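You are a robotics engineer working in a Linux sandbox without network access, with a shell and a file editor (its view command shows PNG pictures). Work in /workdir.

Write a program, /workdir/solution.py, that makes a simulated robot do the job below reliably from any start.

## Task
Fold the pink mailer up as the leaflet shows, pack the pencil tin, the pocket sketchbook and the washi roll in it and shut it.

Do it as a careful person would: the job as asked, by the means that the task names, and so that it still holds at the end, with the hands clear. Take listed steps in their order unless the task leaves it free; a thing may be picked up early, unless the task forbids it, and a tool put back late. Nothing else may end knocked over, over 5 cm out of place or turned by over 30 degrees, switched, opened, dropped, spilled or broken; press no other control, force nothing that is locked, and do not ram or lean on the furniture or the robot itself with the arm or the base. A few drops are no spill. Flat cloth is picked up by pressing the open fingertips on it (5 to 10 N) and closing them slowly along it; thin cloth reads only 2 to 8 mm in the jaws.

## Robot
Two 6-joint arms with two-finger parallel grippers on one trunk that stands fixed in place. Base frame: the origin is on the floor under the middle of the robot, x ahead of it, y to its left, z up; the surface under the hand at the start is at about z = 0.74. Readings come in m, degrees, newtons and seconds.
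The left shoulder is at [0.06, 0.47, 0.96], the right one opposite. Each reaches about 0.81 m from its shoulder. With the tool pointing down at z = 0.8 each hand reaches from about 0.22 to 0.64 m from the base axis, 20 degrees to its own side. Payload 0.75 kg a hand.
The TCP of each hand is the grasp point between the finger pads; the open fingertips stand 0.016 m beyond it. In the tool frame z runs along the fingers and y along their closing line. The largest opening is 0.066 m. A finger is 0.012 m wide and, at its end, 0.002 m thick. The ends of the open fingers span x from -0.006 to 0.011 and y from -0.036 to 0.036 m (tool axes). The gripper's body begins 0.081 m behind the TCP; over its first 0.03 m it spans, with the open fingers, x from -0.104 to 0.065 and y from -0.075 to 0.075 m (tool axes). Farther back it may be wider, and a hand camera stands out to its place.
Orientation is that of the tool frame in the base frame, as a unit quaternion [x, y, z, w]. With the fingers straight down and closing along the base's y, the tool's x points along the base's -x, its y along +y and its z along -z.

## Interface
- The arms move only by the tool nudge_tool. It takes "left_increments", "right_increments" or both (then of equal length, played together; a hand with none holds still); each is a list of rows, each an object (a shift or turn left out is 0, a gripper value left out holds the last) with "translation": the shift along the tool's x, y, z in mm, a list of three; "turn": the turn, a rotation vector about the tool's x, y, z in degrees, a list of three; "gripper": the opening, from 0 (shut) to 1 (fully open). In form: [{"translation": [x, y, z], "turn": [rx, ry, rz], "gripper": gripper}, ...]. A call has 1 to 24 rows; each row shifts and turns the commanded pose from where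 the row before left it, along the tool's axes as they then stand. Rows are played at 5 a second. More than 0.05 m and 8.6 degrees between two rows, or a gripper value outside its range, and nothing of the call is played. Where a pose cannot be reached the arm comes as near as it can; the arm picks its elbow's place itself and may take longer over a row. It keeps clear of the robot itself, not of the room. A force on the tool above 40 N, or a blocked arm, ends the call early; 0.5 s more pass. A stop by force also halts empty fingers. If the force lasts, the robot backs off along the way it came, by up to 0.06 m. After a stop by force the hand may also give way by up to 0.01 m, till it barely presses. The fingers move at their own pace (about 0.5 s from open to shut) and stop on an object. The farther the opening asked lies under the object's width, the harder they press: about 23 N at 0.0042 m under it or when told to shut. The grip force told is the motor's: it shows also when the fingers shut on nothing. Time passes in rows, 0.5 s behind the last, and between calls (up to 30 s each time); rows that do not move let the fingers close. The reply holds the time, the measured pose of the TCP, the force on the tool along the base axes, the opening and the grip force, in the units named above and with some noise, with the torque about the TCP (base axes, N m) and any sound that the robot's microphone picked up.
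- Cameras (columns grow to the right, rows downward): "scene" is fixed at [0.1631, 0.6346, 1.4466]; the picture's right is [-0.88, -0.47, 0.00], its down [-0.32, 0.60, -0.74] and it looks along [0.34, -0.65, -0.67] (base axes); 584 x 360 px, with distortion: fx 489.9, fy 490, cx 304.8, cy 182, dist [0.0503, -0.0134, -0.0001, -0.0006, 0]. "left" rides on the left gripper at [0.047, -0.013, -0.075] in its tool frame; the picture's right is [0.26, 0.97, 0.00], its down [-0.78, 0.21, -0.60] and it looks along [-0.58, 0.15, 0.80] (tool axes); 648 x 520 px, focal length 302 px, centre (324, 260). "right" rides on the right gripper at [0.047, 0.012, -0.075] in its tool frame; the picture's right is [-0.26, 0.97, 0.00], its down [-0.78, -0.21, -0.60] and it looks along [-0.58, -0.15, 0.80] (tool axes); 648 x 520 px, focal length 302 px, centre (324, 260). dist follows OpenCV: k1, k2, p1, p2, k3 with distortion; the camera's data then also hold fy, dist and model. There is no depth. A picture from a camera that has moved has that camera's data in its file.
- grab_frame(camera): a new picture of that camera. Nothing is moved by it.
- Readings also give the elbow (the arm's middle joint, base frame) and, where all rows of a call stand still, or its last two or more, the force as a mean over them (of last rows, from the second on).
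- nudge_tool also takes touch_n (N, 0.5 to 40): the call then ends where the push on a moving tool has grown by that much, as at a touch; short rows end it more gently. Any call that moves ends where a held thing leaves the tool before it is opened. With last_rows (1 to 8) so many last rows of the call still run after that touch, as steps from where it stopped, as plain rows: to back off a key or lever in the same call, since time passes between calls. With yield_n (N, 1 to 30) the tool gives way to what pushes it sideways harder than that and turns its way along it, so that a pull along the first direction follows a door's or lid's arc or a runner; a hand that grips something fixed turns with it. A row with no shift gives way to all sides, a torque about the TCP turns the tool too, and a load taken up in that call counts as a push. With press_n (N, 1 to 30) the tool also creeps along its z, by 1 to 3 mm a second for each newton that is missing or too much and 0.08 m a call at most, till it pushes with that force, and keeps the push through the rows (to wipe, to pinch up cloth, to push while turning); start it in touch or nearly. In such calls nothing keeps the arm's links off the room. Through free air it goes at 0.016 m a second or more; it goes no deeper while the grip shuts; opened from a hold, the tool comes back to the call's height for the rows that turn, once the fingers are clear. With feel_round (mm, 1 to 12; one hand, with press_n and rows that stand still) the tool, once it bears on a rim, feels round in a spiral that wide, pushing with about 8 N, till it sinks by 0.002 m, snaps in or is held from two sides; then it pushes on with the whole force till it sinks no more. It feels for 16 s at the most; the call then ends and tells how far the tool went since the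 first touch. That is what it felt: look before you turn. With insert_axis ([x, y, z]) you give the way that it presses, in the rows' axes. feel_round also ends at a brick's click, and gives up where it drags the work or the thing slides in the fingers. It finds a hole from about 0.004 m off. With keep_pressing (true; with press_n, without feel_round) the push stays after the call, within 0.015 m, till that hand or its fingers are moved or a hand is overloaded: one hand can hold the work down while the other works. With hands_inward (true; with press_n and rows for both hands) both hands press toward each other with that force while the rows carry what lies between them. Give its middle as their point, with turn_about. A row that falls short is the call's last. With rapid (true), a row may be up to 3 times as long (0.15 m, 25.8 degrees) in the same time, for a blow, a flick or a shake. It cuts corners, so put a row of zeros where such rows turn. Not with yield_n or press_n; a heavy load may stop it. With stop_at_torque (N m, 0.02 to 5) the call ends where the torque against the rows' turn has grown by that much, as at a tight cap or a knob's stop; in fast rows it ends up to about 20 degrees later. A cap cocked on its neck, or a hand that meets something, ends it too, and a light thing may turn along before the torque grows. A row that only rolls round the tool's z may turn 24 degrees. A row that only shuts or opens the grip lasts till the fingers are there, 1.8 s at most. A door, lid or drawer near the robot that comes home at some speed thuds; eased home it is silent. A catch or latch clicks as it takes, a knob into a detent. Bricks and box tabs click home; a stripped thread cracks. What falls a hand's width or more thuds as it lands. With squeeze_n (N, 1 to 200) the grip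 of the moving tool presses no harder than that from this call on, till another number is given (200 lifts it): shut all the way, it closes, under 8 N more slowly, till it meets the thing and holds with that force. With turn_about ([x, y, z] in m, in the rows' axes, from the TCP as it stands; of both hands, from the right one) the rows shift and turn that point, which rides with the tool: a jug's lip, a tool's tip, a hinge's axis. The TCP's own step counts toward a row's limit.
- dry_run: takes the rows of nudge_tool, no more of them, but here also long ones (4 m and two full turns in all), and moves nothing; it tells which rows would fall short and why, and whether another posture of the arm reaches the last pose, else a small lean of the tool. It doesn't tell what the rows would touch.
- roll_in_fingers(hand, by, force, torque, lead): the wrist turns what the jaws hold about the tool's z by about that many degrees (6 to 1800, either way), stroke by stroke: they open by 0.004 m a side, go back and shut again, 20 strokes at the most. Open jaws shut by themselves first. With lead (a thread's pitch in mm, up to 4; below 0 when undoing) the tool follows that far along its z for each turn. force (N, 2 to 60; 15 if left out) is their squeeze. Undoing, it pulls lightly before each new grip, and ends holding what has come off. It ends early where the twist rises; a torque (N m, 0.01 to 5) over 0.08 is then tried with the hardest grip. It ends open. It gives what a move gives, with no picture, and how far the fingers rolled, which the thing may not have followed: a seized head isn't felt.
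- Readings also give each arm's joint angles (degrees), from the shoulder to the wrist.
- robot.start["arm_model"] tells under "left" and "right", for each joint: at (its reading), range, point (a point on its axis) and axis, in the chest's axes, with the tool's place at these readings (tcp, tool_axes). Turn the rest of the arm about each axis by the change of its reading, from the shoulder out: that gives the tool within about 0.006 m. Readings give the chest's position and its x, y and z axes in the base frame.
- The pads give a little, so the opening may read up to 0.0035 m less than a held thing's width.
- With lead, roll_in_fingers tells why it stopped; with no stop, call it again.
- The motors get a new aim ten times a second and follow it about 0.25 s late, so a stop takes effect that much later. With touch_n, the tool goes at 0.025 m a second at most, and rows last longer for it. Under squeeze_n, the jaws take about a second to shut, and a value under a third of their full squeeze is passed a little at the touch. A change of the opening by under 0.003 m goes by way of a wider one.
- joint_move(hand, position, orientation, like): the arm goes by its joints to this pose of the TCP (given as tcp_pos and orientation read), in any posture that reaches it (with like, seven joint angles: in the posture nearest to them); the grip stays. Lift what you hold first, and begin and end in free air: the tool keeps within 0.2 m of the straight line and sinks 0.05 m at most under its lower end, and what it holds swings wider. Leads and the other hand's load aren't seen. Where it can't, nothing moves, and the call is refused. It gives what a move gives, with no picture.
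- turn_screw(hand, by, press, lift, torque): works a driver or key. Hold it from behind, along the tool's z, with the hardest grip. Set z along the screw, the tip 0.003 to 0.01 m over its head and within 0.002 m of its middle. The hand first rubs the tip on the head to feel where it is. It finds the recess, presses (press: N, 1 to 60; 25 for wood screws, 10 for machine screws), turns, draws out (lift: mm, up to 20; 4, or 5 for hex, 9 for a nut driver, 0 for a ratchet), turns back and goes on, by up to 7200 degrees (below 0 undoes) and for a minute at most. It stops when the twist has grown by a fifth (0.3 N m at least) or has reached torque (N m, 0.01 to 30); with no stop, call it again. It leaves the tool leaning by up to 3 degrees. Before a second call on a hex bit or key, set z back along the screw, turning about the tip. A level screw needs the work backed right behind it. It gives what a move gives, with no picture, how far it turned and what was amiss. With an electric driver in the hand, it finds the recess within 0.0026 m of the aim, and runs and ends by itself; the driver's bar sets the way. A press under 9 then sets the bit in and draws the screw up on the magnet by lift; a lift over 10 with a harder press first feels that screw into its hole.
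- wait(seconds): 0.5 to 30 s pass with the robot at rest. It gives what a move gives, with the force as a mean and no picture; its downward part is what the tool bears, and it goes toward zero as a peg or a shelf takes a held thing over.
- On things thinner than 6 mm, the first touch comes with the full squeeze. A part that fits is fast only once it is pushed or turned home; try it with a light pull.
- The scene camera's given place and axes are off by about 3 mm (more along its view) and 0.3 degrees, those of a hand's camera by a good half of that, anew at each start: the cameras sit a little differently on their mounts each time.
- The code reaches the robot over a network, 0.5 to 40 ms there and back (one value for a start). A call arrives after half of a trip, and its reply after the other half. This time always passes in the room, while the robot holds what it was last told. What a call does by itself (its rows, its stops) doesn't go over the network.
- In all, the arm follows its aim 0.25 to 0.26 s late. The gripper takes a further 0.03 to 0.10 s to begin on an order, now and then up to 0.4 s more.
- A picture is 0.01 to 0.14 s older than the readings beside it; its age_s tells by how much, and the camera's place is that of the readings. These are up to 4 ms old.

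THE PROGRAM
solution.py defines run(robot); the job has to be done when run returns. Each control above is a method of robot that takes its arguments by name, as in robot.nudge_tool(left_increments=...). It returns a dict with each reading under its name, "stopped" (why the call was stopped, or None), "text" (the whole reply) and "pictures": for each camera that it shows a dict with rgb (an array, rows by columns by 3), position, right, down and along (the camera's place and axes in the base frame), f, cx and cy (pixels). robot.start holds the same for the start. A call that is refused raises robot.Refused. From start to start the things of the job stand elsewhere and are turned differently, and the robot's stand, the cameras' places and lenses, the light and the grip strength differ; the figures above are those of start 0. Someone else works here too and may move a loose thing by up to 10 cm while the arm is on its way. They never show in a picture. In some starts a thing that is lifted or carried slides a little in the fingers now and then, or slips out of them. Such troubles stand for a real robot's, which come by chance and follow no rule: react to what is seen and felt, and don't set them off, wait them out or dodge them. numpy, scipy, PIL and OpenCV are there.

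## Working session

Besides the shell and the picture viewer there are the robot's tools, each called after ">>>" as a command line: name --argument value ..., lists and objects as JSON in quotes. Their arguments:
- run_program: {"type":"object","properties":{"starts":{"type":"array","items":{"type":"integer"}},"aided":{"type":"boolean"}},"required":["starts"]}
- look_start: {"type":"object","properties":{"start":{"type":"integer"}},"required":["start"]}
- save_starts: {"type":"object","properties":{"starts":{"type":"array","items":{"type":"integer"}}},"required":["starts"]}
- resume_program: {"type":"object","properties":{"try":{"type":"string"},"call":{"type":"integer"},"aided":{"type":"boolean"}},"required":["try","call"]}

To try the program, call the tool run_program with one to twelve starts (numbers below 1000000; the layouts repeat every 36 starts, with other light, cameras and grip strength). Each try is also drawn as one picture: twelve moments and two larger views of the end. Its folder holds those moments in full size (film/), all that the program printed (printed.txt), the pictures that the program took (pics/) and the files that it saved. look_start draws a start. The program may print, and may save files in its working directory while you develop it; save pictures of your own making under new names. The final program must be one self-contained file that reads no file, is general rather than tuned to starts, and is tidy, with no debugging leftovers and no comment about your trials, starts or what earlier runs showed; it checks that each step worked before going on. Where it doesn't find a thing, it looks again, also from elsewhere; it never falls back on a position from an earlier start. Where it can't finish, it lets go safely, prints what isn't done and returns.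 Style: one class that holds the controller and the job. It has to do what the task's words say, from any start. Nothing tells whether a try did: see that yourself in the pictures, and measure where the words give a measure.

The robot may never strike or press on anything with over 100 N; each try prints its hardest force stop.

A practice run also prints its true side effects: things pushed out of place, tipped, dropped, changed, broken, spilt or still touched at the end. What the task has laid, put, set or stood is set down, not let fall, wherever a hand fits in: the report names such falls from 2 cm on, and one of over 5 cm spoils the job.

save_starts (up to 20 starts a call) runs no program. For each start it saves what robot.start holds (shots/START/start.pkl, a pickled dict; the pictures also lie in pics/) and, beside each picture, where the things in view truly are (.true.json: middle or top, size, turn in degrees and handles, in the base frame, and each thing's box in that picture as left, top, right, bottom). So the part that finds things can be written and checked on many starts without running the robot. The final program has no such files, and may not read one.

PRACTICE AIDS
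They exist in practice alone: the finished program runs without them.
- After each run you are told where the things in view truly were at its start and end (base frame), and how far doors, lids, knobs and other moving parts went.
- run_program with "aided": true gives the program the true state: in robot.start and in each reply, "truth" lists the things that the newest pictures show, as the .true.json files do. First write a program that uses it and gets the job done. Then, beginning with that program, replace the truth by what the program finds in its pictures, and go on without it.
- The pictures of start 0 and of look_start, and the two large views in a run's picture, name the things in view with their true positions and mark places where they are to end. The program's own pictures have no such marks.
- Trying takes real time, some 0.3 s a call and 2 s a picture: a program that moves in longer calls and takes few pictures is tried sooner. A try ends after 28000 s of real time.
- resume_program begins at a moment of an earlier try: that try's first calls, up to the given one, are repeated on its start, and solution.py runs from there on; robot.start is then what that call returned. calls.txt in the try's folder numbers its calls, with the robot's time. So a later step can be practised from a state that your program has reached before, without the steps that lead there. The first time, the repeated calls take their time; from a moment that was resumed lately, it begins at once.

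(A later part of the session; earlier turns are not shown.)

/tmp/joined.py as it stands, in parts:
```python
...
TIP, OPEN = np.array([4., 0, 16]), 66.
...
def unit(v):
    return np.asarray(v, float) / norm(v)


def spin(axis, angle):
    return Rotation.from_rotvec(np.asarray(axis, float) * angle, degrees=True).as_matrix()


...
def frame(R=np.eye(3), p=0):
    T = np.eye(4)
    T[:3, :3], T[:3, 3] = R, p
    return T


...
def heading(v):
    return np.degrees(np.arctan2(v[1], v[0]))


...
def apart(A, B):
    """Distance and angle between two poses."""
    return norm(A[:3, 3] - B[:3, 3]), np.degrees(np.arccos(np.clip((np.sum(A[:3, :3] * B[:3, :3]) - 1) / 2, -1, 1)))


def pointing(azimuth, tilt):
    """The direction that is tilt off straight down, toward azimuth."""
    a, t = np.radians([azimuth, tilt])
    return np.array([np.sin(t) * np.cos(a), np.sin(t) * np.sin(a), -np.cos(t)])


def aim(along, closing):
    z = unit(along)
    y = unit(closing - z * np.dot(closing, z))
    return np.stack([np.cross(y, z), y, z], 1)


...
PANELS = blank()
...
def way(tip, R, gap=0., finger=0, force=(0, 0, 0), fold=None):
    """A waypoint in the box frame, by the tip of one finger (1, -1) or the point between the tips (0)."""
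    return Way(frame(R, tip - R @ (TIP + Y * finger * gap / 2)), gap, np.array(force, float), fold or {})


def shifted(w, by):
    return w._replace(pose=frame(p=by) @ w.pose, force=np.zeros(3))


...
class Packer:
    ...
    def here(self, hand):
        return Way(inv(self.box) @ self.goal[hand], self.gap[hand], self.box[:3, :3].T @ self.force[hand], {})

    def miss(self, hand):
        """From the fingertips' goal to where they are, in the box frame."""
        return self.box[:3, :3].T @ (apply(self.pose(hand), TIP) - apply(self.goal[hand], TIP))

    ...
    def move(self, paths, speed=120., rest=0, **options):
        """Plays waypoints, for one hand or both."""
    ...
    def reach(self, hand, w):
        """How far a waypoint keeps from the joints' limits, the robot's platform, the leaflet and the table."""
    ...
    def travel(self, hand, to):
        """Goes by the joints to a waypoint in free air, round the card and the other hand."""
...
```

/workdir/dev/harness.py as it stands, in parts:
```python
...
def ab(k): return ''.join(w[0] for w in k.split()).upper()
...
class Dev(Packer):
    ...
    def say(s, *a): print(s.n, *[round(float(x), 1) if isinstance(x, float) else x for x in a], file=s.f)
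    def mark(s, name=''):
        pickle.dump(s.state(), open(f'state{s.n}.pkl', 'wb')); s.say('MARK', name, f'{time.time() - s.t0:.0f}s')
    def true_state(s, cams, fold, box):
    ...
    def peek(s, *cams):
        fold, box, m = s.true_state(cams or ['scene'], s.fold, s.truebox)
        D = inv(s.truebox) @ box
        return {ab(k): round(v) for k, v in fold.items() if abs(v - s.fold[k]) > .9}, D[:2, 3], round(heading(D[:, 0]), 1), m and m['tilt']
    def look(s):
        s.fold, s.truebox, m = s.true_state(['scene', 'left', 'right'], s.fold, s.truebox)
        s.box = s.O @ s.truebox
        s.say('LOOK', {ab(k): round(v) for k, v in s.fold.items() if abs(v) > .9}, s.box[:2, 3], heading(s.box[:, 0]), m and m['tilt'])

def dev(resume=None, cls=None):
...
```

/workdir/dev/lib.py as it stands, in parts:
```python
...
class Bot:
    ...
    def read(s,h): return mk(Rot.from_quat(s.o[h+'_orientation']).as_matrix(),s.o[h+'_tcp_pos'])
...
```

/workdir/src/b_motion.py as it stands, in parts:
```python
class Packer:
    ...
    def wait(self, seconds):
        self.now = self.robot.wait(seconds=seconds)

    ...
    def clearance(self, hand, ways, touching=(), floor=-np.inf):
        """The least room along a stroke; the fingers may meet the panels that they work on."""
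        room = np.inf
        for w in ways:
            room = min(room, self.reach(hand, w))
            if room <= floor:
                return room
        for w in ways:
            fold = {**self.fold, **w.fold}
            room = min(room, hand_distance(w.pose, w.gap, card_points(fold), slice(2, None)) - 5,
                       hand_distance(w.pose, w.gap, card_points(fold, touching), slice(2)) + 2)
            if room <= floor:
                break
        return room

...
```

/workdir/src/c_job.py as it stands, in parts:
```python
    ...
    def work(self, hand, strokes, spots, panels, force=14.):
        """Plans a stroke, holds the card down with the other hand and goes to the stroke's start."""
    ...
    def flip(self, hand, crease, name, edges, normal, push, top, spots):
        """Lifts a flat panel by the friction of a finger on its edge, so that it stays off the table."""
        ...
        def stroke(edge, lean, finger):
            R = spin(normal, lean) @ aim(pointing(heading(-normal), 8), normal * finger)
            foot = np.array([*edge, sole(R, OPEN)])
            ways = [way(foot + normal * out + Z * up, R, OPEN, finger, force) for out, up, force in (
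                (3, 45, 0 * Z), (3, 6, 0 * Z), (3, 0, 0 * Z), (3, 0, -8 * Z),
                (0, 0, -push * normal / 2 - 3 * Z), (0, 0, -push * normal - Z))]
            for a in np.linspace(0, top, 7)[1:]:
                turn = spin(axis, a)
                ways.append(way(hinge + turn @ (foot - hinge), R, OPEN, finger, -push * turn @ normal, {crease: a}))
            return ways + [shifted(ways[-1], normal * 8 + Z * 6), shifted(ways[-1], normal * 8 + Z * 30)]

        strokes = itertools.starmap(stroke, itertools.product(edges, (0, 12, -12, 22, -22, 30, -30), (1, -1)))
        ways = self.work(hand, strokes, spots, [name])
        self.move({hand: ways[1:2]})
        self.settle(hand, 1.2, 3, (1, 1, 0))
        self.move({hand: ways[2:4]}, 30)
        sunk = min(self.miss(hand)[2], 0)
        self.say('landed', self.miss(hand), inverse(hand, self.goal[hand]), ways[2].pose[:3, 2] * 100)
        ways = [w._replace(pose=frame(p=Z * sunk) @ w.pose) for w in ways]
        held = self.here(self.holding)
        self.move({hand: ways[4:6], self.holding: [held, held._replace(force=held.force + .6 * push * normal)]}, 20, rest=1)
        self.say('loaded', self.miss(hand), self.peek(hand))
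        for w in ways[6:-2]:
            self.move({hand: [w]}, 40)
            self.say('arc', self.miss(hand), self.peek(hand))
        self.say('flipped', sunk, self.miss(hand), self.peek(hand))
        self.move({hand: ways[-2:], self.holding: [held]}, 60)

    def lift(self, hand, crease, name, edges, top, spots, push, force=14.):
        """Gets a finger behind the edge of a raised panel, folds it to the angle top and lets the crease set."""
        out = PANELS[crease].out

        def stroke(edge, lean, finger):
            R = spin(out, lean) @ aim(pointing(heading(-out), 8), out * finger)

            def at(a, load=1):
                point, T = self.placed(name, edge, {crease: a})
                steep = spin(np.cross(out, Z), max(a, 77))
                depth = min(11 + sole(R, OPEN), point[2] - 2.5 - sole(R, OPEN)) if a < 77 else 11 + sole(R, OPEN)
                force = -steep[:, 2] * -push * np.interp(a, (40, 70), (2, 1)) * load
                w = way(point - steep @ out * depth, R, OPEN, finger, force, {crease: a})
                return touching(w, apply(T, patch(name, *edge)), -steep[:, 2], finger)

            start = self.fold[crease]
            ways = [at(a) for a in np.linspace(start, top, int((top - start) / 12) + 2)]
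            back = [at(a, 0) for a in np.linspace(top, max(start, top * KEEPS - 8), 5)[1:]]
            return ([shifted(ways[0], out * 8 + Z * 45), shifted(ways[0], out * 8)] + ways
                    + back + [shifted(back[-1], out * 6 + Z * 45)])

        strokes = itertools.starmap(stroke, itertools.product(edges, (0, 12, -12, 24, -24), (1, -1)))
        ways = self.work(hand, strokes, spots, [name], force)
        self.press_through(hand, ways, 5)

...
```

```bash
cd /workdir; python - <<'E'
p='src/c_job.py';s=open(p).read()
a=s.index("            ways = [way(foot + normal * out");b=s.index("    def lift(")
s=s[:a]+'''            ways = [way(foot + normal * out + Z * up, R, OPEN, finger, force) for out, up, force in (
                (8, 45, 0 * Z), (8, 6, 0 * Z), (8, 0, 0 * Z), (8, 0, -9 * Z), (4, 0, -3 * Z),
                (0, 0, -push * normal / 2 - 2 * Z), (0, 0, -push * normal - Z))]
            for a in np.linspace(0, top, 7)[1:]:
                turn = spin(axis, a)
                ways.append(way(hinge + turn @ (foot - hinge), R, OPEN, finger, -push * turn @ normal, {crease: a}))
            return ways + [shifted(ways[-1], normal * 8 + Z * 6), shifted(ways[-1], normal * 8 + Z * 30)]

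        strokes = itertools.starmap(stroke, itertools.product(edges, (0, 12, -12, 22, -22, 30, -30), (1, -1)))
        ways = self.work(hand, strokes, spots, [name])
        self.move({hand: ways[1:2]})
        self.move({hand: ways[2:4]}, 30)
        table = np.clip(self.miss(hand)[2], -4, 2)
        self.say('landed', self.miss(hand))
        ways = [w._replace(pose=frame(p=Z * table) @ w.pose) for w in ways]
        held = self.here(self.holding)
        self.move({hand: ways[4:7], self.holding: [held, held, held._replace(force=held.force + .6 * push * normal)]}, 20, rest=1)
        self.say('loaded', self.miss(hand))
        self.move({hand: ways[7:-2]}, 40)
        self.say('flipped', self.miss(hand), self.peek(hand))
        self.move({hand: ways[-2:], self.holding: [held]}, 60)

'''+s[b:]
open(p,'w').write(s)
E
cat > solution.py <<'E'
import sys; sys.path.insert(0,'/workdir/dev')
from harness import *
@dev(('023_start29',43))
def run(s):
    spots=[(-20,0),(-40,0),(-20,20),(-40,-15)]
    s.flip('right','back wall','right lid wing',[(103,196.5)],unit([.42,.9,0]),7,32,spots)
    s.look();s.mark()
    assert s.fold['back wall']>3
    s.lift('right','back wall','right lid wing',[(103,196.5)],112,spots,1.)
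    s.look();s.mark()
    assert s.fold['back wall']>40
    s.lift('right','back wall','right lid wing',[(103,196.5)],150,[(-138,30),(-140,15)],1.,20)
    s.look();s.mark()
E
```

```text
(no output)
```

>>> resume_program --try "023_start29" --call 43 --aided true

```text
start 29: the program ran to its end; ended at 99 s after 15 calls; force stops 0; side effects: parcel is still touched; picture: runs/026_start29/film.png
truly, at the start (base frame, m): pink mailer middle [0.366, -0.065, 0.741], turned -102.0 degrees; pencil tin middle [0.52, 0.273, 0.754], turned -90.0 degrees; pink mailer inside top [0.37, -0.066, 0.743], turned -102.0 degrees; pocket sketchbook middle [0.367, 0.285, 0.754], turned -11.0 degrees; washi roll middle [0.445, 0.279, 0.754], turned -95.0 degrees; pink mailer front wall middle [0.286, -0.048, 0.741], turned to 0.0 degrees (shut 90.0, open 0.0); pink mailer back wall middle [0.448, -0.083, 0.741], turned to -0.0 degrees (shut 90.0, open 0.0); pink mailer right outer wall middle [0.342, -0.178, 0.741], turned to -0.0 degrees (shut 90.0, open 0.0); pink mailer right front ear middle [0.265, -0.148, 0.741], turned to -0.0 degrees (shut 90.0, open 0.0); order board middle [0.445, 0.279, 0.745], turned -95.0 degrees; pink mailer left front ear middle [0.308, 0.052, 0.741], turned to -0.0 degrees (shut 90.0, open 0.0); pink mailer left outer wall middle [0.39, 0.047, 0.741], turned to -0.0 degrees (shut 90.0, open 0.0); pink mailer right back ear middle [0.425, -0.182, 0.741], turned to 0.0 degrees (shut 90.0, open 0.0); pink mailer right wall top middle [0.335, -0.212, 0.741], turned to -0.0 degrees (shut 90.0, open 0.0); pink mailer left back ear middle [0.468, 0.018, 0.741], turned to 0.0 degrees (shut 90.0, open 0.0); pink mailer left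 wall top middle [0.398, 0.081, 0.741], turned to -0.0 degrees (shut 90.0, open 0.0)
truly, at the end (base frame, m): pink mailer middle [0.365, -0.065, 0.741], turned -102.0 degrees; pencil tin middle [0.52, 0.273, 0.754], turned -90.0 degrees; pink mailer inside top [0.369, -0.065, 0.743], turned -102.0 degrees; pocket sketchbook middle [0.367, 0.285, 0.754], turned -11.0 degrees; washi roll middle [0.445, 0.279, 0.754], turned -95.0 degrees; pink mailer front wall middle [0.284, -0.047, 0.742], turned to 1.0 degrees (shut 90.0, open 0.0); pink mailer left outer wall middle [0.389, 0.048, 0.742], turned to 0.2 degrees (shut 90.0, open 0.0); pink mailer back wall middle [0.446, -0.082, 0.742], turned to 0.4 degrees (shut 90.0, open 0.0); pink mailer left front ear middle [0.307, 0.053, 0.742], turned to 0.0 degrees (shut 90.0, open 0.0); pink mailer right lid wing middle [0.506, -0.192, 0.742], turned to -0.2 degrees (shut 90.0, open 0.0); pink mailer right outer wall middle [0.341, -0.177, 0.742], turned to 0.2 degrees (shut 90.0, open 0.0); pink mailer right back ear middle [0.423, -0.182, 0.742], turned to 0.0 degrees (shut 90.0, open 0.0); pink mailer right front ear middle [0.264, -0.148, 0.742], turned to 0.0 degrees (shut 90.0, open 0.0); pink mailer lid middle [0.526, -0.099, 0.742], turned to -0.6 degrees (shut 90.0, open 0.0); pink mailer tuck flap middle [0.602, -0.115, 0.742], turned to 0.1 degrees (shut 90.0, open 0.0); pink mailer right wall top middle [0.334, -0.211, 0.742], turned to -0.0 degrees (shut 90.0, open 0.0)
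truly, parts that move: pink mailer front wall turns from 90 (shut) to 0 (open) degrees: 0 at the start, 0 to 1 on the way, 1 at the end; pink mailer back wall turns from 90 (shut) to 0 (open) degrees: -0 at the start, -0 to 0.4 on the way, 0.4 at the end; pink mailer right outer wall turns from 90 (shut) to 0 (open) degrees: -0 at the start, -0 to 0.2 on the way, 0.2 at the end; pink mailer right front ear turns from 90 (shut) to 0 (open) degrees: -0 at the start, -0 to -0 on the way, 0 at the end; pink mailer left front ear turns from 90 (shut) to 0 (open) degrees: -0 at the start, -0 to -0 on the way, 0 at the end; pink mailer left outer wall turns from 90 (shut) to 0 (open) degrees: -0 at the start, -0 to 0.2 on the way, 0.2 at the end; pink mailer right back ear turns from 90 (shut) to 0 (open) degrees: 0 at the start, 0 to 0 on the way, 0 at the end; pink mailer right wall top turns from 90 (shut) to 0 (open) degrees: -0 at the start, -0 to -0 on the way, -0 at the end
```

```bash
cd /workdir; ./o
```

```text
43 plan right 10.0
43 travel left 31 14 26
48 travel right 29 14 20
51 landed [-2.3 -2.9 1.8]
52 loaded [ 0.2 0.9 -0.1]
54 flipped [-17.8 -26.7 -6.8] ({'FW': 1}, ([ 0.6, -1.3]), (-1.0), 0)
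58 LOOK {'FW': 1} [366.4 -59.3] -101.8 0
58 MARK 22s
58 Traceback (most recent call last):
 File "/workdir/dev/harness.py", line 74, in run
 try: f(d)
 ~^^^
 File "solution.py", line 8, in run
 assert s.fold['back wall']>3
 ^^^^^^^^^^^^^^^^^^^^^
AssertionError

58 MARK end 22s
```

```bash
cd /workdir; cat > solution.py <<'E'
import sys; sys.path.insert(0,'/workdir/dev')
from harness import *
@dev(('025_start29',47))
def run(s):
    hand='right';normal=np.array([.34,.94,0]);hinge=PANELS['back wall'].hinge;axis=X
    def ang():
        s.robot.grab_frame(camera='right');return {ab(k):s.truth[k]['now'] for k in('back wall','lid','right lid wing') if k in s.truth}
    for N,tl,sp in ((3,8,10),(5,8,10),(7,8,10),(9,8,10),(3,5,10),(5,5,10),(7,5,10),(5,14,10),(7,8,40),(5,5,40)):
        R=aim(pointing(heading(-normal),tl),normal);f=1
        if s.reach(hand,way(np.array([103,196.5,0]),R,OPEN,f))<3: R=aim(pointing(heading(-normal),tl),-normal);f=-1
        foot=np.array([103,196.5,0])
        W=lambda o,u,F=0*Z:way(foot+normal*o+Z*u,R,OPEN,f,F)
        s.fold,s.truebox,m=s.true_state(['scene'],s.fold,s.truebox);s.box=s.O@s.truebox
        s.move({hand:[W(-10,30),W(-10,8),W(-10,0),W(-10,0,-8*Z),W(-10,20),W(8,20),W(8,6)]},80)
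        s.move({hand:[W(8,0),W(8,0,-9*Z)]},30);m0=s.miss(hand);foot=foot+Z*m0[2]
        held=s.here('left');held=held._replace(force=-14*Z)
        s.move({hand:[W(8,1.5,-10*Z),W(4,1.5,-10*Z-N*normal/2),W(0,1.5,-10*Z-N*normal)],'left':[held,held._replace(force=held.force+.6*N*normal)]},20);m1=s.miss(hand)
        s.move({hand:[W(0,1.5,-P*Z-N*normal) for P in np.linspace(9,2,8)]});m2=s.miss(hand)
        K=[]
        for a in (1,2,3,4,5,6,7,8):
            turn=spin(axis,a);K.append(way(hinge+turn@(foot-hinge),R,OPEN,f,-N*turn@normal))
        s.move({hand:K[:4] if sp<20 else K[7:]},sp)
        if sp<20: s.move({hand:K[4:]},sp)
        s.say(N,tl,sp,m0,m1,m2,s.miss(hand),ang())
        s.move({hand:[W(10,20),W(10,40)],'left':[held]})
E
```

```text
(no output)
```

>>> resume_program --try "025_start29" --call 47 --aided true

```text
start 29: the program ran to its end; ended at 196 s after 88 calls; force stops 0; side effects: parcel is still touched; picture: runs/027_start29/film.png
truly, at the start (base frame, m): pink mailer middle [0.366, -0.065, 0.741], turned -102.0 degrees; pencil tin middle [0.52, 0.273, 0.754], turned -90.0 degrees; pink mailer inside top [0.37, -0.066, 0.743], turned -102.0 degrees; pocket sketchbook middle [0.367, 0.285, 0.754], turned -11.0 degrees; washi roll middle [0.445, 0.279, 0.754], turned -95.0 degrees; pink mailer front wall middle [0.286, -0.048, 0.741], turned to 0.0 degrees (shut 90.0, open 0.0); pink mailer back wall middle [0.448, -0.083, 0.741], turned to -0.0 degrees (shut 90.0, open 0.0); pink mailer right outer wall middle [0.342, -0.178, 0.741], turned to -0.0 degrees (shut 90.0, open 0.0); pink mailer right front ear middle [0.265, -0.148, 0.741], turned to -0.0 degrees (shut 90.0, open 0.0); order board middle [0.445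, 0.279, 0.745], turned -95.0 degrees; pink mailer left front ear middle [0.308, 0.052, 0.741], turned to -0.0 degrees (shut 90.0, open 0.0); pink mailer left outer wall middle [0.39, 0.047, 0.741], turned to -0.0 degrees (shut 90.0, open 0.0); pink mailer right back ear middle [0.425, -0.182, 0.741], turned to 0.0 degrees (shut 90.0, open 0.0); pink mailer right wall top middle [0.335, -0.212, 0.741], turned to -0.0 degrees (shut 90.0, open 0.0); pink mailer left back ear middle [0.468, 0.018, 0.741], turned to 0.0 degrees (shut 90.0, open 0.0); pink mailer left wall top middle [0.398, 0.081, 0.741], turned to -0.0 degrees (shut 90.0, open 0.0)
truly, at the end (base frame, m): pink mailer middle [0.361, -0.065, 0.741], turned -107.0 degrees; pencil tin middle [0.52, 0.273, 0.754], turned -90.0 degrees; pocket sketchbook middle [0.367, 0.285, 0.754], turned -11.0 degrees; washi roll middle [0.445, 0.279, 0.754], turned -95.0 degrees; pink mailer right lid wing middle [0.49, -0.204, 0.742], turned to 1.1 degrees (shut 90.0, open 0.0); pink mailer left outer wall middle [0.395, 0.045, 0.742], turned to 0.1 degrees (shut 90.0, open 0.0); pink mailer back wall middle [0.441, -0.089, 0.742], turned to 0.1 degrees (shut 90.0, open 0.0); pink mailer front wall middle [0.282, -0.041, 0.742], turned to 0.9 degrees (shut 90.0, open 0.0); pink mailer left back ear middle [0.469, 0.009, 0.742], turned to 0.0 degrees (shut 90.0, open 0.0); pink mailer right back ear middle [0.409, -0.187, 0.742], turned to 0.0 degrees (shut 90.0, open 0.0); pink mailer left front ear middle [0.313, 0.057, 0.742], turned to 0.0 degrees (shut 90.0, open 0.0); pink mailer lid middle [0.518, -0.113, 0.742], turned to -0.2 degrees (shut 90.0, open 0.0); pink mailer left wall top middle [0.405, 0.078, 0.742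], turned to -0.0 degrees (shut 90.0, open 0.0); pink mailer tuck flap middle [0.593, -0.136, 0.742], turned to 0.4 degrees (shut 90.0, open 0.0); pink mailer right outer wall middle [0.327, -0.175, 0.742], turned to 0.1 degrees (shut 90.0, open 0.0); pink mailer left inner wall middle [0.415, 0.111, 0.742], turned to -0.0 degrees (shut 90.0, open 0.0)
truly, parts that move: pink mailer front wall turns from 90 (shut) to 0 (open) degrees: 0 at the start, 0 to 1 on the way, 0.9 at the end; pink mailer back wall turns from 90 (shut) to 0 (open) degrees: -0 at the start, -0 to 4.4 on the way, 0.1 at the end; pink mailer right outer wall turns from 90 (shut) to 0 (open) degrees: -0 at the start, -0 to 0.2 on the way, 0.1 at the end; pink mailer right front ear turns from 90 (shut) to 0 (open) degrees: -0 at the start, -0 to -0 on the way, 0 at the end; pink mailer left front ear turns from 90 (shut) to 0 (open) degrees: -0 at the start, -0 to -0 on the way, 0 at the end; pink mailer left outer wall turns from 90 (shut) to 0 (open) degrees: -0 at the start, -0 to 0.3 on the way, 0.1 at the end; pink mailer right back ear turns from 90 (shut) to 0 (open) degrees: 0 at the start, 0 to 0 on the way, 0 at the end; pink mailer right wall top turns from 90 (shut) to 0 (open) degrees: -0 at the start, -0 to -0 on the way, -0 at the end
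```

```bash
cd /workdir; ./o
```

```text
55 3 8 10 [ 0.3 -0.9 1.8] [ 3. 3.1 -1.5] [ 1.7 -0.1 -1.8] [-10.5 -16.1 -5.3] {'BW': 0.2, 'L': -0.0, 'RLW': 1.2}
64 5 8 10 [1. 0.1 1.8] [ 3.2 1.1 -1.5] [ 4.2 -0.3 -0.8] [ 5.5 -1.3 -4.1] {'BW': 2.3, 'L': 2.8, 'RLW': 8.4}
73 7 8 10 [ 1. -1.3 2. ] [ 2.6 0.1 -1.6] [ 2.8 -0.8 -1.7] [ 4.5 -1.9 -3.5] {'BW': 4.0, 'L': 3.5, 'RLW': 3.4}
82 9 8 10 [ 1.1 -0.9 1.9] [ 3.6 0.9 -1.5] [ 4.3 -0.5 -1.4] [ 5. -1.2 -3.2] {'BW': 3.7, 'L': 4.0, 'RLW': 3.0}
91 3 5 10 [ 0.8 -1. 1.7] [ 3.4 2.1 -1.5] [ 2.4 -0.7 -1.8] [ 3.7 -1.3 -4.3] {'BW': 4.1, 'L': 2.6, 'RLW': 2.9}
100 5 5 10 [-0.1 0.7 1.6] [ 2.8 -0.3 -1.6] [ 3.4 -1.5 -0.6] [ 3.6 -1.4 -4.4] {'BW': 3.9, 'L': 3.0, 'RLW': 3.0}
109 7 5 10 [ 0.4 -0.5 1.6] [ 2.1 0.3 -1.6] [ 2.7 -0.6 -1.5] [ 5.1 -2.3 -4.5] {'BW': 3.7, 'L': 3.1, 'RLW': 3.3}
118 5 14 10 [-0.6 -0.2 2.1] [ 1.4 0.1 -1.5] [ 2. -0.6 -1.4] [ 3. -1.2 -3.1] {'BW': 4.1, 'L': 3.5, 'RLW': 3.1}
126 7 8 40 [-0.2 -1.3 1.8] [ 2. 0.8 -1.6] [ 2.5 0.1 -1.2] [ 2.8 -0.6 -2.1] {'BW': 4.1, 'L': 4.1, 'RLW': 3.3}
134 5 5 40 [-1.7 0.9 1.6] [ 0.9 -0. -1.3] [ 1.9 -0.5 -1.4] [ 2. -0.7 -2.2] {'BW': 4.4, 'L': 3.7, 'RLW': 3.1}
135 MARK end 118s
```

```bash
cd /workdir; python - <<'E'
p='src/c_job.py';s=open(p).read()
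a=s.index("            ways = [way(foot + normal * out");b=s.index("    def lift(")
s=s[:a]+'''            ways = [way(foot + normal * out + Z * up, R, OPEN, finger, -normal * inward - Z * down) for out, up, inward, down in (
                (8, 45, 0, 0), (8, 6, 0, 0), (8, 0, 0, 0), (8, 0, 0, 9), (8, 1.5, 0, 10), (4, 1.5, push / 2, 10),
                *((0, 1.5, push, down) for down in range(10, 1, -1)))]
            for a in np.linspace(0, top, 7)[1:]:
                turn = spin(axis, a)
                ways.append(way(hinge + turn @ (foot - hinge), R, OPEN, finger, -push * turn @ normal, {crease: a}))
            return ways + [shifted(ways[-1], normal * 8 + Z * 6), shifted(ways[-1], normal * 8 + Z * 30)]

        strokes = itertools.starmap(stroke, itertools.product(edges, (0, 12, -12, 22, -22, 30, -30), (1, -1)))
        ways = self.work(hand, strokes, spots, [name])
        self.move({hand: ways[1:2]})
        self.move({hand: ways[2:4]}, 30)
        table = np.clip(self.miss(hand)[2], -4, 2.5)
        self.say('landed', self.miss(hand))
        ways = [w._replace(pose=frame(p=Z * table) @ w.pose) for w in ways]
        held = self.here(self.holding)
        self.move({hand: ways[4:-8], self.holding: [held] * 3 + [held._replace(force=held.force + .6 * push * normal)]}, 20)
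        self.say('loaded', self.miss(hand))
        self.move({hand: ways[-8:-7]}, 12)
        self.move({hand: ways[-7:-2]}, 40)
        self.wait(3)
        self.say('flipped', self.miss(hand), self.peek(hand))
        self.move({hand: ways[-2:], self.holding: [held]}, 60)

'''+s[b:]
s=s.replace("pointing(heading(-normal), 8)","pointing(heading(-normal), 7)")
open(p,'w').write(s)
p='src/b_motion.py';s=open(p).read()
s=s.replace('''        room = np.inf
        for w in ways:
            room = min(room, self.reach(hand, w))''','''        room, ways = np.inf, [w for w, last in zip(ways, [None] + ways) if not last or apart(w.pose, last.pose)[0] > 2]
        for w in ways:
            room = min(room, self.reach(hand, w))''')
open(p,'w').write(s)
E
cat > solution.py <<'E'
import sys; sys.path.insert(0,'/workdir/dev')
from harness import *
@dev(('023_start29',43))
def run(s):
    spots=[(-20,0),(-40,0),(-20,20),(-40,-15)]
    s.flip('right','back wall','right lid wing',[(103,196.5)],unit([.34,.94,0]),6.5,34,spots)
    s.look();s.mark()
    assert s.fold['back wall']>2
    s.lift('right','back wall','right lid wing',[(103,196.5)],112,spots,1.)
    s.look();s.mark()
    assert s.fold['back wall']>40
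    s.lift('right','back wall','right lid wing',[(103,196.5)],150,[(-138,30),(-140,15)],1.,20)
    s.look();s.mark()
E
```

```text
(no output)
```

>>> resume_program --try "023_start29" --call 43 --aided true

```text
start 29: the program ran to its end; ended at 105 s after 17 calls; force stops 0; side effects: parcel is still touched; picture: runs/028_start29/film.png
truly, at the start (base frame, m): pink mailer middle [0.366, -0.065, 0.741], turned -102.0 degrees; pencil tin middle [0.52, 0.273, 0.754], turned -90.0 degrees; pink mailer inside top [0.37, -0.066, 0.743], turned -102.0 degrees; pocket sketchbook middle [0.367, 0.285, 0.754], turned -11.0 degrees; washi roll middle [0.445, 0.279, 0.754], turned -95.0 degrees; pink mailer front wall middle [0.286, -0.048, 0.741], turned to 0.0 degrees (shut 90.0, open 0.0); pink mailer back wall middle [0.448, -0.083, 0.741], turned to -0.0 degrees (shut 90.0, open 0.0); pink mailer right outer wall middle [0.342, -0.178, 0.741], turned to -0.0 degrees (shut 90.0, open 0.0); pink mailer right front ear middle [0.265, -0.148, 0.741], turned to -0.0 degrees (shut 90.0, open 0.0); order board middle [0.445, 0.279, 0.745], turned -95.0 degrees; pink mailer left front ear middle [0.308, 0.052, 0.741], turned to -0.0 degrees (shut 90.0, open 0.0); pink mailer left outer wall middle [0.39, 0.047, 0.741], turned to -0.0 degrees (shut 90.0, open 0.0); pink mailer right back ear middle [0.425, -0.182, 0.741], turned to 0.0 degrees (shut 90.0, open 0.0); pink mailer right wall top middle [0.335, -0.212, 0.741], turned to -0.0 degrees (shut 90.0, open 0.0); pink mailer left back ear middle [0.468, 0.018, 0.741], turned to 0.0 degrees (shut 90.0, open 0.0); pink mailer left wall top middle [0.398, 0.081, 0.741], turned to -0.0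 degrees (shut 90.0, open 0.0)
truly, at the end (base frame, m): pink mailer middle [0.365, -0.065, 0.741], turned -102.0 degrees; pencil tin middle [0.52, 0.273, 0.754], turned -90.0 degrees; pink mailer inside top [0.369, -0.065, 0.743], turned -102.0 degrees; pocket sketchbook middle [0.367, 0.285, 0.754], turned -11.0 degrees; washi roll middle [0.445, 0.279, 0.754], turned -95.0 degrees; pink mailer front wall middle [0.284, -0.047, 0.742], turned to 1.0 degrees (shut 90.0, open 0.0); pink mailer left outer wall middle [0.389, 0.048, 0.742], turned to 0.1 degrees (shut 90.0, open 0.0); pink mailer back wall middle [0.446, -0.082, 0.742], turned to 0.6 degrees (shut 90.0, open 0.0); pink mailer left front ear middle [0.307, 0.053, 0.742], turned to 0.0 degrees (shut 90.0, open 0.0); pink mailer right lid wing middle [0.505, -0.192, 0.742], turned to -0.1 degrees (shut 90.0, open 0.0); pink mailer right outer wall middle [0.341, -0.177, 0.742], turned to 0.1 degrees (shut 90.0, open 0.0); pink mailer right back ear middle [0.423, -0.182, 0.742], turned to 0.0 degrees (shut 90.0, open 0.0); pink mailer right front ear middle [0.263, -0.148, 0.742], turned to 0.0 degrees (shut 90.0, open 0.0); pink mailer lid middle [0.526, -0.1, 0.742], turned to -0.9 degrees (shut 90.0, open 0.0); pink mailer right wall top middle [0.333, -0.211, 0.742], turned to -0.0 degrees (shut 90.0, open 0.0); pink mailer left lid wing middle [0.546, -0.007, 0.742], turned to -0.0 degrees (shut 90.0, open 0.0)
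truly, parts that move: pink mailer front wall turns from 90 (shut) to 0 (open) degrees: 0 at the start, 0 to 1 on the way, 1 at the end; pink mailer back wall turns from 90 (shut) to 0 (open) degrees: -0 at the start, -0 to 2.5 on the way, 0.6 at the end; pink mailer right outer wall turns from 90 (shut) to 0 (open) degrees: -0 at the start, -0 to 0.1 on the way, 0.1 at the end; pink mailer right front ear turns from 90 (shut) to 0 (open) degrees: -0 at the start, -0 to -0 on the way, 0 at the end; pink mailer left front ear turns from 90 (shut) to 0 (open) degrees: -0 at the start, -0 to -0 on the way, 0 at the end; pink mailer left outer wall turns from 90 (shut) to 0 (open) degrees: -0 at the start, -0 to 0.1 on the way, 0.1 at the end; pink mailer right back ear turns from 90 (shut) to 0 (open) degrees: 0 at the start, 0 to 0 on the way, 0 at the end; pink mailer right wall top turns from 90 (shut) to 0 (open) degrees: -0 at the start, -0 to -0 on the way, -0 at the end
```

```bash
cd /workdir; ./o
```

```text
43 plan right 10.0
43 travel left 31 14 26
48 travel right 30 14 19
51 landed [-2.4 -3.4 2. ]
52 loaded [ 1.7 -0.7 -1.6]
56 flipped [-13.9 -24.6 -7.3] ({'FW': 1}, ([ 0.9, -1.2]), (-1.7), 0)
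60 LOOK {'FW': 1} [366.2 -59.5] -102.2 0
60 MARK 36s
60 Traceback (most recent call last):
 File "/workdir/dev/harness.py", line 74, in run
 try: f(d)
 ~^^^
 File "solution.py", line 8, in run
 assert s.fold['back wall']>2
 ^^^^^^^^^^^^^^^^^^^^^
AssertionError

60 MARK end 36s
```

```bash
cd /workdir; cat > solution.py <<'E'
import sys; sys.path.insert(0,'/workdir/dev')
from harness import *
@dev(('025_start29',47))
def run(s):
    hand='right';normal=np.array([.34,.94,0]);hinge=PANELS['back wall'].hinge;axis=X
    def ang():
        s.robot.grab_frame(camera='right');return {ab(k):s.truth[k]['now'] for k in('back wall','lid','right lid wing') if k in s.truth}
    for N,tl,sp in ((6.5,7,40),(6.5,7,15),(9,7,40)):
        R=aim(pointing(heading(-normal),tl),normal);f=1
        if s.reach(hand,way(np.array([103,196.5,0]),R,OPEN,f))<3: R=aim(pointing(heading(-normal),tl),-normal);f=-1
        foot=np.array([103,196.5,0])
        W=lambda o,u,F=0*Z:way(foot+normal*o+Z*u,R,OPEN,f,F)
        s.fold,s.truebox,m=s.true_state(['scene'],s.fold,s.truebox);s.box=s.O@s.truebox
        s.move({hand:[W(8,20),W(8,6)]},80)
        s.move({hand:[W(8,0),W(8,0,-9*Z)]},30);m0=s.miss(hand);foot=foot+Z*m0[2]
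        held=s.here('left');held=held._replace(force=-14*Z)
        s.move({hand:[W(8,1.5,-10*Z),W(4,1.5,-10*Z-N*normal/2),W(0,1.5,-10*Z-N*normal)],'left':[held,held._replace(force=held.force+.6*N*normal)]},20);m1=s.miss(hand)
        s.move({hand:[W(0,1.5,-P*Z-N*normal) for P in np.linspace(9,2,8)]});m2=s.miss(hand)
        s.say(N,tl,sp,m0,m1,m2)
        for a in (3,6,9,12,16,20,25,30,35):
            turn=spin(axis,a)
            s.move({hand:[way(hinge+turn@(foot-hinge),R,OPEN,f,-N*turn@normal)]},sp if a>6 else 12)
            m=s.miss(hand);s.say(a,m,ang())
            if m[1]<-16: break
        s.move({hand:[shifted(s.here(hand),normal*12),W(10,100)],'left':[held]});s.say(ang())
        if a==35: break
E
```

```text
(no output)
```

>>> resume_program --try "025_start29" --call 47 --aided true

```text
start 29: the program ran to its end; ended at 128 s after 67 calls; force stops 0; side effects: parcel is still touched; picture: runs/029_start29/film.png
truly, at the start (base frame, m): pink mailer middle [0.366, -0.065, 0.741], turned -102.0 degrees; pencil tin middle [0.52, 0.273, 0.754], turned -90.0 degrees; pink mailer inside top [0.37, -0.066, 0.743], turned -102.0 degrees; pocket sketchbook middle [0.367, 0.285, 0.754], turned -11.0 degrees; washi roll middle [0.445, 0.279, 0.754], turned -95.0 degrees; pink mailer front wall middle [0.286, -0.048, 0.741], turned to 0.0 degrees (shut 90.0, open 0.0); pink mailer back wall middle [0.448, -0.083, 0.741], turned to -0.0 degrees (shut 90.0, open 0.0); pink mailer right outer wall middle [0.342, -0.178, 0.741], turned to -0.0 degrees (shut 90.0, open 0.0); pink mailer right front ear middle [0.265, -0.148, 0.741], turned to -0.0 degrees (shut 90.0, open 0.0); order board middle [0.445, 0.279, 0.745], turned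 -95.0 degrees; pink mailer left front ear middle [0.308, 0.052, 0.741], turned to -0.0 degrees (shut 90.0, open 0.0); pink mailer left outer wall middle [0.39, 0.047, 0.741], turned to -0.0 degrees (shut 90.0, open 0.0); pink mailer right back ear middle [0.425, -0.182, 0.741], turned to 0.0 degrees (shut 90.0, open 0.0); pink mailer right wall top middle [0.335, -0.212, 0.741], turned to -0.0 degrees (shut 90.0, open 0.0); pink mailer left back ear middle [0.468, 0.018, 0.741], turned to 0.0 degrees (shut 90.0, open 0.0); pink mailer left wall top middle [0.398, 0.081, 0.741], turned to -0.0 degrees (shut 90.0, open 0.0)
truly, at the end (base frame, m): pink mailer middle [0.364, -0.065, 0.741], turned -104.0 degrees; pencil tin middle [0.52, 0.273, 0.754], turned -90.0 degrees; pink mailer inside top [0.368, -0.066, 0.743], turned -104.0 degrees; pocket sketchbook middle [0.367, 0.285, 0.754], turned -11.0 degrees; washi roll middle [0.445, 0.279, 0.754], turned -95.0 degrees; pink mailer left outer wall middle [0.392, 0.047, 0.742], turned to 0.2 degrees (shut 90.0, open 0.0); pink mailer back wall middle [0.445, -0.085, 0.741], turned to 0.0 degrees (shut 90.0, open 0.0); pink mailer front wall middle [0.284, -0.044, 0.742], turned to 0.9 degrees (shut 90.0, open 0.0); pink mailer right lid wing middle [0.499, -0.194, 0.758], turned to 29.6 degrees (shut 90.0, open 0.0); pink mailer left back ear middle [0.468, 0.015, 0.742], turned to 0.1 degrees (shut 90.0, open 0.0); pink mailer left front ear middle [0.31, 0.055, 0.742], turned to 0.0 degrees (shut 90.0, open 0.0); pink mailer left wall top middle [0.401, 0.081, 0.742], turned to -0.0 degrees (shut 90.0, open 0.0); pink mailer right outer wall middle [0.336, -0.176, 0.742], turned to 0.1 degrees (shut 90.0, open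 0.0); pink mailer lid middle [0.523, -0.105, 0.747], turned to 5.8 degrees (shut 90.0, open 0.0); pink mailer right back ear middle [0.418, -0.184, 0.742], turned to 0.0 degrees (shut 90.0, open 0.0); pink mailer left inner wall middle [0.409, 0.113, 0.742], turned to -0.0 degrees (shut 90.0, open 0.0)
truly, parts that move: pink mailer front wall turns from 90 (shut) to 0 (open) degrees: 0 at the start, 0 to 1 on the way, 0.9 at the end; pink mailer back wall turns from 90 (shut) to 0 (open) degrees: -0 at the start, -0 to 14.4 on the way, 0 at the end; pink mailer right outer wall turns from 90 (shut) to 0 (open) degrees: -0 at the start, -0 to 0.2 on the way, 0.1 at the end; pink mailer right front ear turns from 90 (shut) to 0 (open) degrees: -0 at the start, -0 to -0 on the way, 0 at the end; pink mailer left front ear turns from 90 (shut) to 0 (open) degrees: -0 at the start, -0 to -0 on the way, 0 at the end; pink mailer left outer wall turns from 90 (shut) to 0 (open) degrees: -0 at the start, -0 to 0.3 on the way, 0.2 at the end; pink mailer right back ear turns from 90 (shut) to 0 (open) degrees: 0 at the start, 0 to 0 on the way, 0 at the end; pink mailer right wall top turns from 90 (shut) to 0 (open) degrees: -0 at the start, -0 to -0 on the way, -0 at the end
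```

```bash
cd /workdir; ./o
```

```text
52 6.5 7 40 [-1.3 -2.7 1.8] [ 1.5 -0.1 -1.4] [ 2.6 -1.2 -1.4]
54 3 [ 4.3 -2.7 -4.8] {'BW': 0.8, 'L': 0.0, 'RLW': 1.0}
56 6 [ 4.4 -2.4 -5.1] {'BW': 2.6, 'L': 1.7, 'RLW': 2.2}
58 9 [ 4.6 -2.2 -5.1] {'BW': 4.2, 'L': 3.4, 'RLW': 3.4}
60 12 [ 4.3 -1.8 -5.2] {'BW': 6.0, 'L': 5.1, 'RLW': 4.6}
62 16 [ 4.3 -2. -4.3] {'BW': 8.5, 'L': 7.9, 'RLW': 6.2}
64 20 [ 4.2 -1.6 -4.6] {'BW': 10.8, 'L': 10.0, 'RLW': 7.7}
66 25 [-18.9 -28.5 -8.1] {'BW': 0.6, 'L': -0.8, 'RLW': -0.1}
68 {'BW': 0.5, 'L': -0.7, 'RLW': -0.1}
73 6.5 7 15 [ 0.1 -0.7 1.7] [ 2. 0.2 -1.3] [ 3.1 -0.9 -1.2]
75 3 [ 3.2 -1.1 -3.3] {'BW': 1.4, 'L': 0.3, 'RLW': 1.0}
77 6 [ 4.1 -1.2 -3. ] {'BW': 3.0, 'L': 2.3, 'RLW': 2.8}
79 9 [ 3.7 -1.1 -3.3] {'BW': 4.6, 'L': 3.9, 'RLW': 4.0}
81 12 [ 3.8 -1.3 -3.1] {'BW': 6.3, 'L': 6.0, 'RLW': 5.2}
83 16 [ 4.7 -1.8 -4. ] {'BW': 8.3, 'L': 8.2, 'RLW': 6.9}
85 20 [ 4.6 -1.4 -4.4] {'BW': 10.7, 'L': 10.0, 'RLW': 8.5}
87 25 [-17.9 -27.3 -5.1] {'BW': 0.2, 'L': -0.2, 'RLW': 0.8}
89 {'BW': 0.2, 'L': -0.2, 'RLW': 0.8}
94 9 7 40 [ 0.2 -0.6 1.8] [ 2.4 0.8 -1.4] [ 3.4 -0.3 -1.3]
96 3 [ 4.7 -2.1 -4.3] {'BW': 1.0, 'L': 0.0, 'RLW': 1.8}
98 6 [ 5.1 -2.1 -3.8] {'BW': 2.6, 'L': 2.3, 'RLW': 3.2}
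100 9 [ 4.7 -1.9 -4.4] {'BW': 4.0, 'L': 4.2, 'RLW': 4.4}
102 12 [ 5. -2.3 -3.4] {'BW': 5.7, 'L': 6.6, 'RLW': 6.0}
104 16 [ 5.2 -2.1 -5.3] {'BW': 7.5, 'L': 8.4, 'RLW': 7.7}
106 20 [ 5. -2.2 -4.8] {'BW': 9.7, 'L': 11.0, 'RLW': 10.3}
108 25 [ 4.5 -2. -5.5] {'BW': 12.4, 'L': 13.5, 'RLW': 13.3}
110 30 [ 4.2 -3.1 -5. ] {'BW': 14.4, 'L': 18.3, 'RLW': 17.1}
112 35 [-1. -8.1 -6. ] {'BW': 10.5, 'L': 28.2, 'RLW': 43.3}
114 {'BW': 0.0, 'L': 5.8, 'RLW': 29.6}
114 MARK end 68s
```

```bash
cd /workdir; cat > solution.py <<'E'
import sys; sys.path.insert(0,'/workdir/dev')
from harness import *
@dev(('025_start29',47))
def run(s):
    hand='right';normal=np.array([.34,.94,0]);hinge=PANELS['back wall'].hinge;axis=X;N=3.5
    for tl,lean,ob,follow in ((7,0,0,0),(3.5,0,0,0),(3.5,0,0,1),(14,0,0,0),(25,0,0,0),(7,15,0,0),(7,-15,0,0),(5,0,25,0),(5,0,-25,0),(5,0,0,0),(5,20,60,0),(5,-20,-60,0)):
        n2=spin(Z,ob)@normal
        foot=np.array([95,199.4,0])
        for f in(1,-1):
            R=spin(n2,lean)@aim(pointing(heading(-n2),tl),n2*f)
            if s.reach(hand,way(foot,R,OPEN,f))>3: break
        else: s.say('skip',tl,lean,ob);continue
        foot=foot+normal*5.5*abs(np.sin(np.radians(ob)))
        W=lambda o,u,F=0*Z:way(foot+normal*o+Z*u,R,OPEN,f,F)
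        s.fold,s.truebox,m=s.true_state(['scene'],s.fold,s.truebox);s.box=s.O@s.truebox
        s.travel(hand,W(8,40));s.move({hand:[W(8,20),W(8,8)]},80)
        s.move({hand:[W(8,1),W(8,1,-9*Z)]},30);m0=s.miss(hand);foot=foot+Z*(m0[2]+1)
        held=s.here('left');held=held._replace(force=-14*Z)
        s.move({hand:[W(8,1.5,-10*Z),W(4,1.5,-10*Z-N*normal/2),W(0,1.5,-10*Z-N*normal)]+[W(0,1.5,-P*Z-N*normal) for P in np.linspace(9,2,8)],'left':[held,held._replace(force=held.force+.6*N*normal)]},20);m2=s.miss(hand)
        for a in range(3,22,2):
            turn=spin(axis,a)
            s.move({hand:[way(hinge+turn@(foot-hinge),spin(axis,a*follow)@R,OPEN,f,-N*turn@normal)]},15)
            m=s.miss(hand)
            if (m-m2)@normal<-7: break
        s.say(tl,lean,ob,follow,m0,m2,'lost at',a,m)
        s.move({hand:[shifted(s.here(hand),normal*12),W(10,70)],'left':[held]})
E
```

```text
(no output)
```

>>> resume_program --try "025_start29" --call 47 --aided true

```text
start 29: the program ran to its end; ended at 248 s after 147 calls; force stops 0; side effects: parcel is still touched; picture: runs/030_start29/film.png
truly, at the start (base frame, m): pink mailer middle [0.366, -0.065, 0.741], turned -102.0 degrees; pencil tin middle [0.52, 0.273, 0.754], turned -90.0 degrees; pink mailer inside top [0.37, -0.066, 0.743], turned -102.0 degrees; pocket sketchbook middle [0.367, 0.285, 0.754], turned -11.0 degrees; washi roll middle [0.445, 0.279, 0.754], turned -95.0 degrees; pink mailer front wall middle [0.286, -0.048, 0.741], turned to 0.0 degrees (shut 90.0, open 0.0); pink mailer back wall middle [0.448, -0.083, 0.741], turned to -0.0 degrees (shut 90.0, open 0.0); pink mailer right outer wall middle [0.342, -0.178, 0.741], turned to -0.0 degrees (shut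 90.0, open 0.0); pink mailer right front ear middle [0.265, -0.148, 0.741], turned to -0.0 degrees (shut 90.0, open 0.0); order board middle [0.445, 0.279, 0.745], turned -95.0 degrees; pink mailer left front ear middle [0.308, 0.052, 0.741], turned to -0.0 degrees (shut 90.0, open 0.0); pink mailer left outer wall middle [0.39, 0.047, 0.741], turned to -0.0 degrees (shut 90.0, open 0.0); pink mailer right back ear middle [0.425, -0.182, 0.741], turned to 0.0 degrees (shut 90.0, open 0.0); pink mailer right wall top middle [0.335, -0.212, 0.741], turned to -0.0 degrees (shut 90.0, open 0.0); pink mailer left back ear middle [0.468, 0.018, 0.741], turned to 0.0 degrees (shut 90.0, open 0.0); pink mailer left wall top middle [0.398, 0.081, 0.741], turned to -0.0 degrees (shut 90.0, open 0.0)
truly, at the end (base frame, m): pink mailer middle [0.361, -0.066, 0.741], turned -106.0 degrees; pencil tin middle [0.52, 0.273, 0.754], turned -90.0 degrees; pocket sketchbook middle [0.367, 0.285, 0.754], turned -11.0 degrees; washi roll middle [0.445, 0.279, 0.754], turned -95.0 degrees; pink mailer left outer wall middle [0.393, 0.044, 0.742], turned to 0.2 degrees (shut 90.0, open 0.0); pink mailer front wall middle [0.281, -0.043, 0.742], turned to 0.8 degrees (shut 90.0, open 0.0); pink mailer back wall middle [0.44, -0.09, 0.742], turned to 0.5 degrees (shut 90.0, open 0.0); pink mailer right lid wing middle [0.491, -0.204, 0.742], turned to -0.1 degrees (shut 90.0, open 0.0); pink mailer left front ear middle [0.311, 0.055, 0.742], turned to -0.0 degrees (shut 90.0, open 0.0); pink mailer left back ear middle [0.468, 0.009, 0.742], turned to 0.2 degrees (shut 90.0, open 0.0); pink mailer left wall top middle [0.403, 0.078, 0.742], turned to -0.0 degrees (shut 90.0, open 0.0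); pink mailer right back ear middle [0.41, -0.188, 0.742], turned to 0.0 degrees (shut 90.0, open 0.0); pink mailer right outer wall middle [0.328, -0.176, 0.742], turned to 0.1 degrees (shut 90.0, open 0.0); pink mailer left inner wall middle [0.413, 0.11, 0.742], turned to -0.0 degrees (shut 90.0, open 0.0); pink mailer lid middle [0.518, -0.113, 0.742], turned to -0.7 degrees (shut 90.0, open 0.0); pink mailer right front ear middle [0.253, -0.141, 0.742], turned to -0.0 degrees (shut 90.0, open 0.0)
truly, parts that move: pink mailer front wall turns from 90 (shut) to 0 (open) degrees: 0 at the start, 0 to 1 on the way, 0.8 at the end; pink mailer back wall turns from 90 (shut) to 0 (open) degrees: -0 at the start, -0 to 13.1 on the way, 0.5 at the end; pink mailer right outer wall turns from 90 (shut) to 0 (open) degrees: -0 at the start, -0 to 0.2 on the way, 0.1 at the end; pink mailer right front ear turns from 90 (shut) to 0 (open) degrees: -0 at the start, -0 to -0 on the way, -0 at the end; pink mailer left front ear turns from 90 (shut) to 0 (open) degrees: -0 at the start, -0 to -0 on the way, -0 at the end; pink mailer left outer wall turns from 90 (shut) to 0 (open) degrees: -0 at the start, -0 to 0.2 on the way, 0.2 at the end; pink mailer right back ear turns from 90 (shut) to 0 (open) degrees: 0 at the start, 0 to 0 on the way, 0 at the end; pink mailer right wall top turns from 90 (shut) to 0 (open) degrees: -0 at the start, -0 to -0 on the way, -0 at the end
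```

```bash
cd /workdir; ./o | grep -v travel
```

```text
60 7 0 0 0 [-1.8 -2.3 0.6] [ 1.3 -0.7 -1.3] lost at 17 [-3.9 -9.7 -4.4]
76 3.5 0 0 0 [-0.9 -3.7 0.5] [ 2. 0.3 -1.7] lost at 21 [ 4.8 -0.6 -4.8]
92 3.5 0 0 1 [ 1.3 -1.9 0.6] [ 2.8 -0.6 -1.5] lost at 21 [ 2.8 -0.1 -3.6]
105 14 0 0 0 [ 0.6 -1.4 1.1] [ 1.7 -0.8 -1.8] lost at 15 [-12.8 -19.9 -4.7]
121 25 0 0 0 [-0.5 -0.8 1.3] [ 0.3 -0.3 -1.4] lost at 21 [ 1.7 -0.8 -4.6]
137 7 15 0 0 [-3.3 -5.4 2.6] [ 2.9 -0.1 -1.6] lost at 21 [ 3.4 -0.7 -2.5]
138 skip 7 -15 0
153 5 0 25 0 [-2.3 -3.5 0.7] [ 1.2 -0.7 -1.5] lost at 21 [-11.9 -19.2 -4.3]
169 5 0 -25 0 [-2.3 -4.2 0.7] [ 1.2 -0.6 -1.7] lost at 21 [ 3.8 -1.3 -6.1]
186 5 0 0 0 [-1. -1.6 0.8] [ 1.8 -0.1 -1.9] lost at 21 [ 3.9 -0.7 -5.4]
193 5 20 60 0 [-1.8 -2.9 2.7] [-1.7 -4. -0.9] lost at 3 [-11.6 -19.5 -3.7]
194 skip 5 -20 -60
194 MARK end 154s
```

```bash
cd /workdir; python - <<'E'
p='src/c_job.py';s=open(p).read()
s=s.replace("pointing(heading(-normal), 7)","pointing(heading(-normal), 4.5)")
s=s.replace("(foot - hinge), R, OPEN, finger, -push","(foot - hinge), spin(axis, a * self.FOLLOW) @ R, OPEN, finger, -push")
open(p,'w').write(s)
E
cat > solution.py <<'E'
import sys; sys.path.insert(0,'/workdir/dev')
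from harness import *
@dev(('023_start29',43))
def run(s):
    s.FOLLOW=.5
    spots=[(-20,0),(-40,0),(-20,20),(-40,-15)]
    s.flip('right','back wall','right lid wing',[(92,200.5)],unit([.34,.94,0]),4.5,40,spots)
    s.look();s.mark()
    s.flip('right','right outer wall','right inner wall',[(214,25),(214,-25)],X,4,40,[(20,0),(0,0)])
    s.look();s.mark()
    s.flip('left','left outer wall','left inner wall',[(-214,25),(-214,-25)],-X,4,40,[(-20,0),(0,0)])
    s.look();s.mark()
    s.flip('right','front wall','front wall',[(25,-114.3),(45,-114.3)],-Y,7,45,[(-38,20),(-38,28)])
    s.look();s.mark()
E
```

```text
(no output)
```

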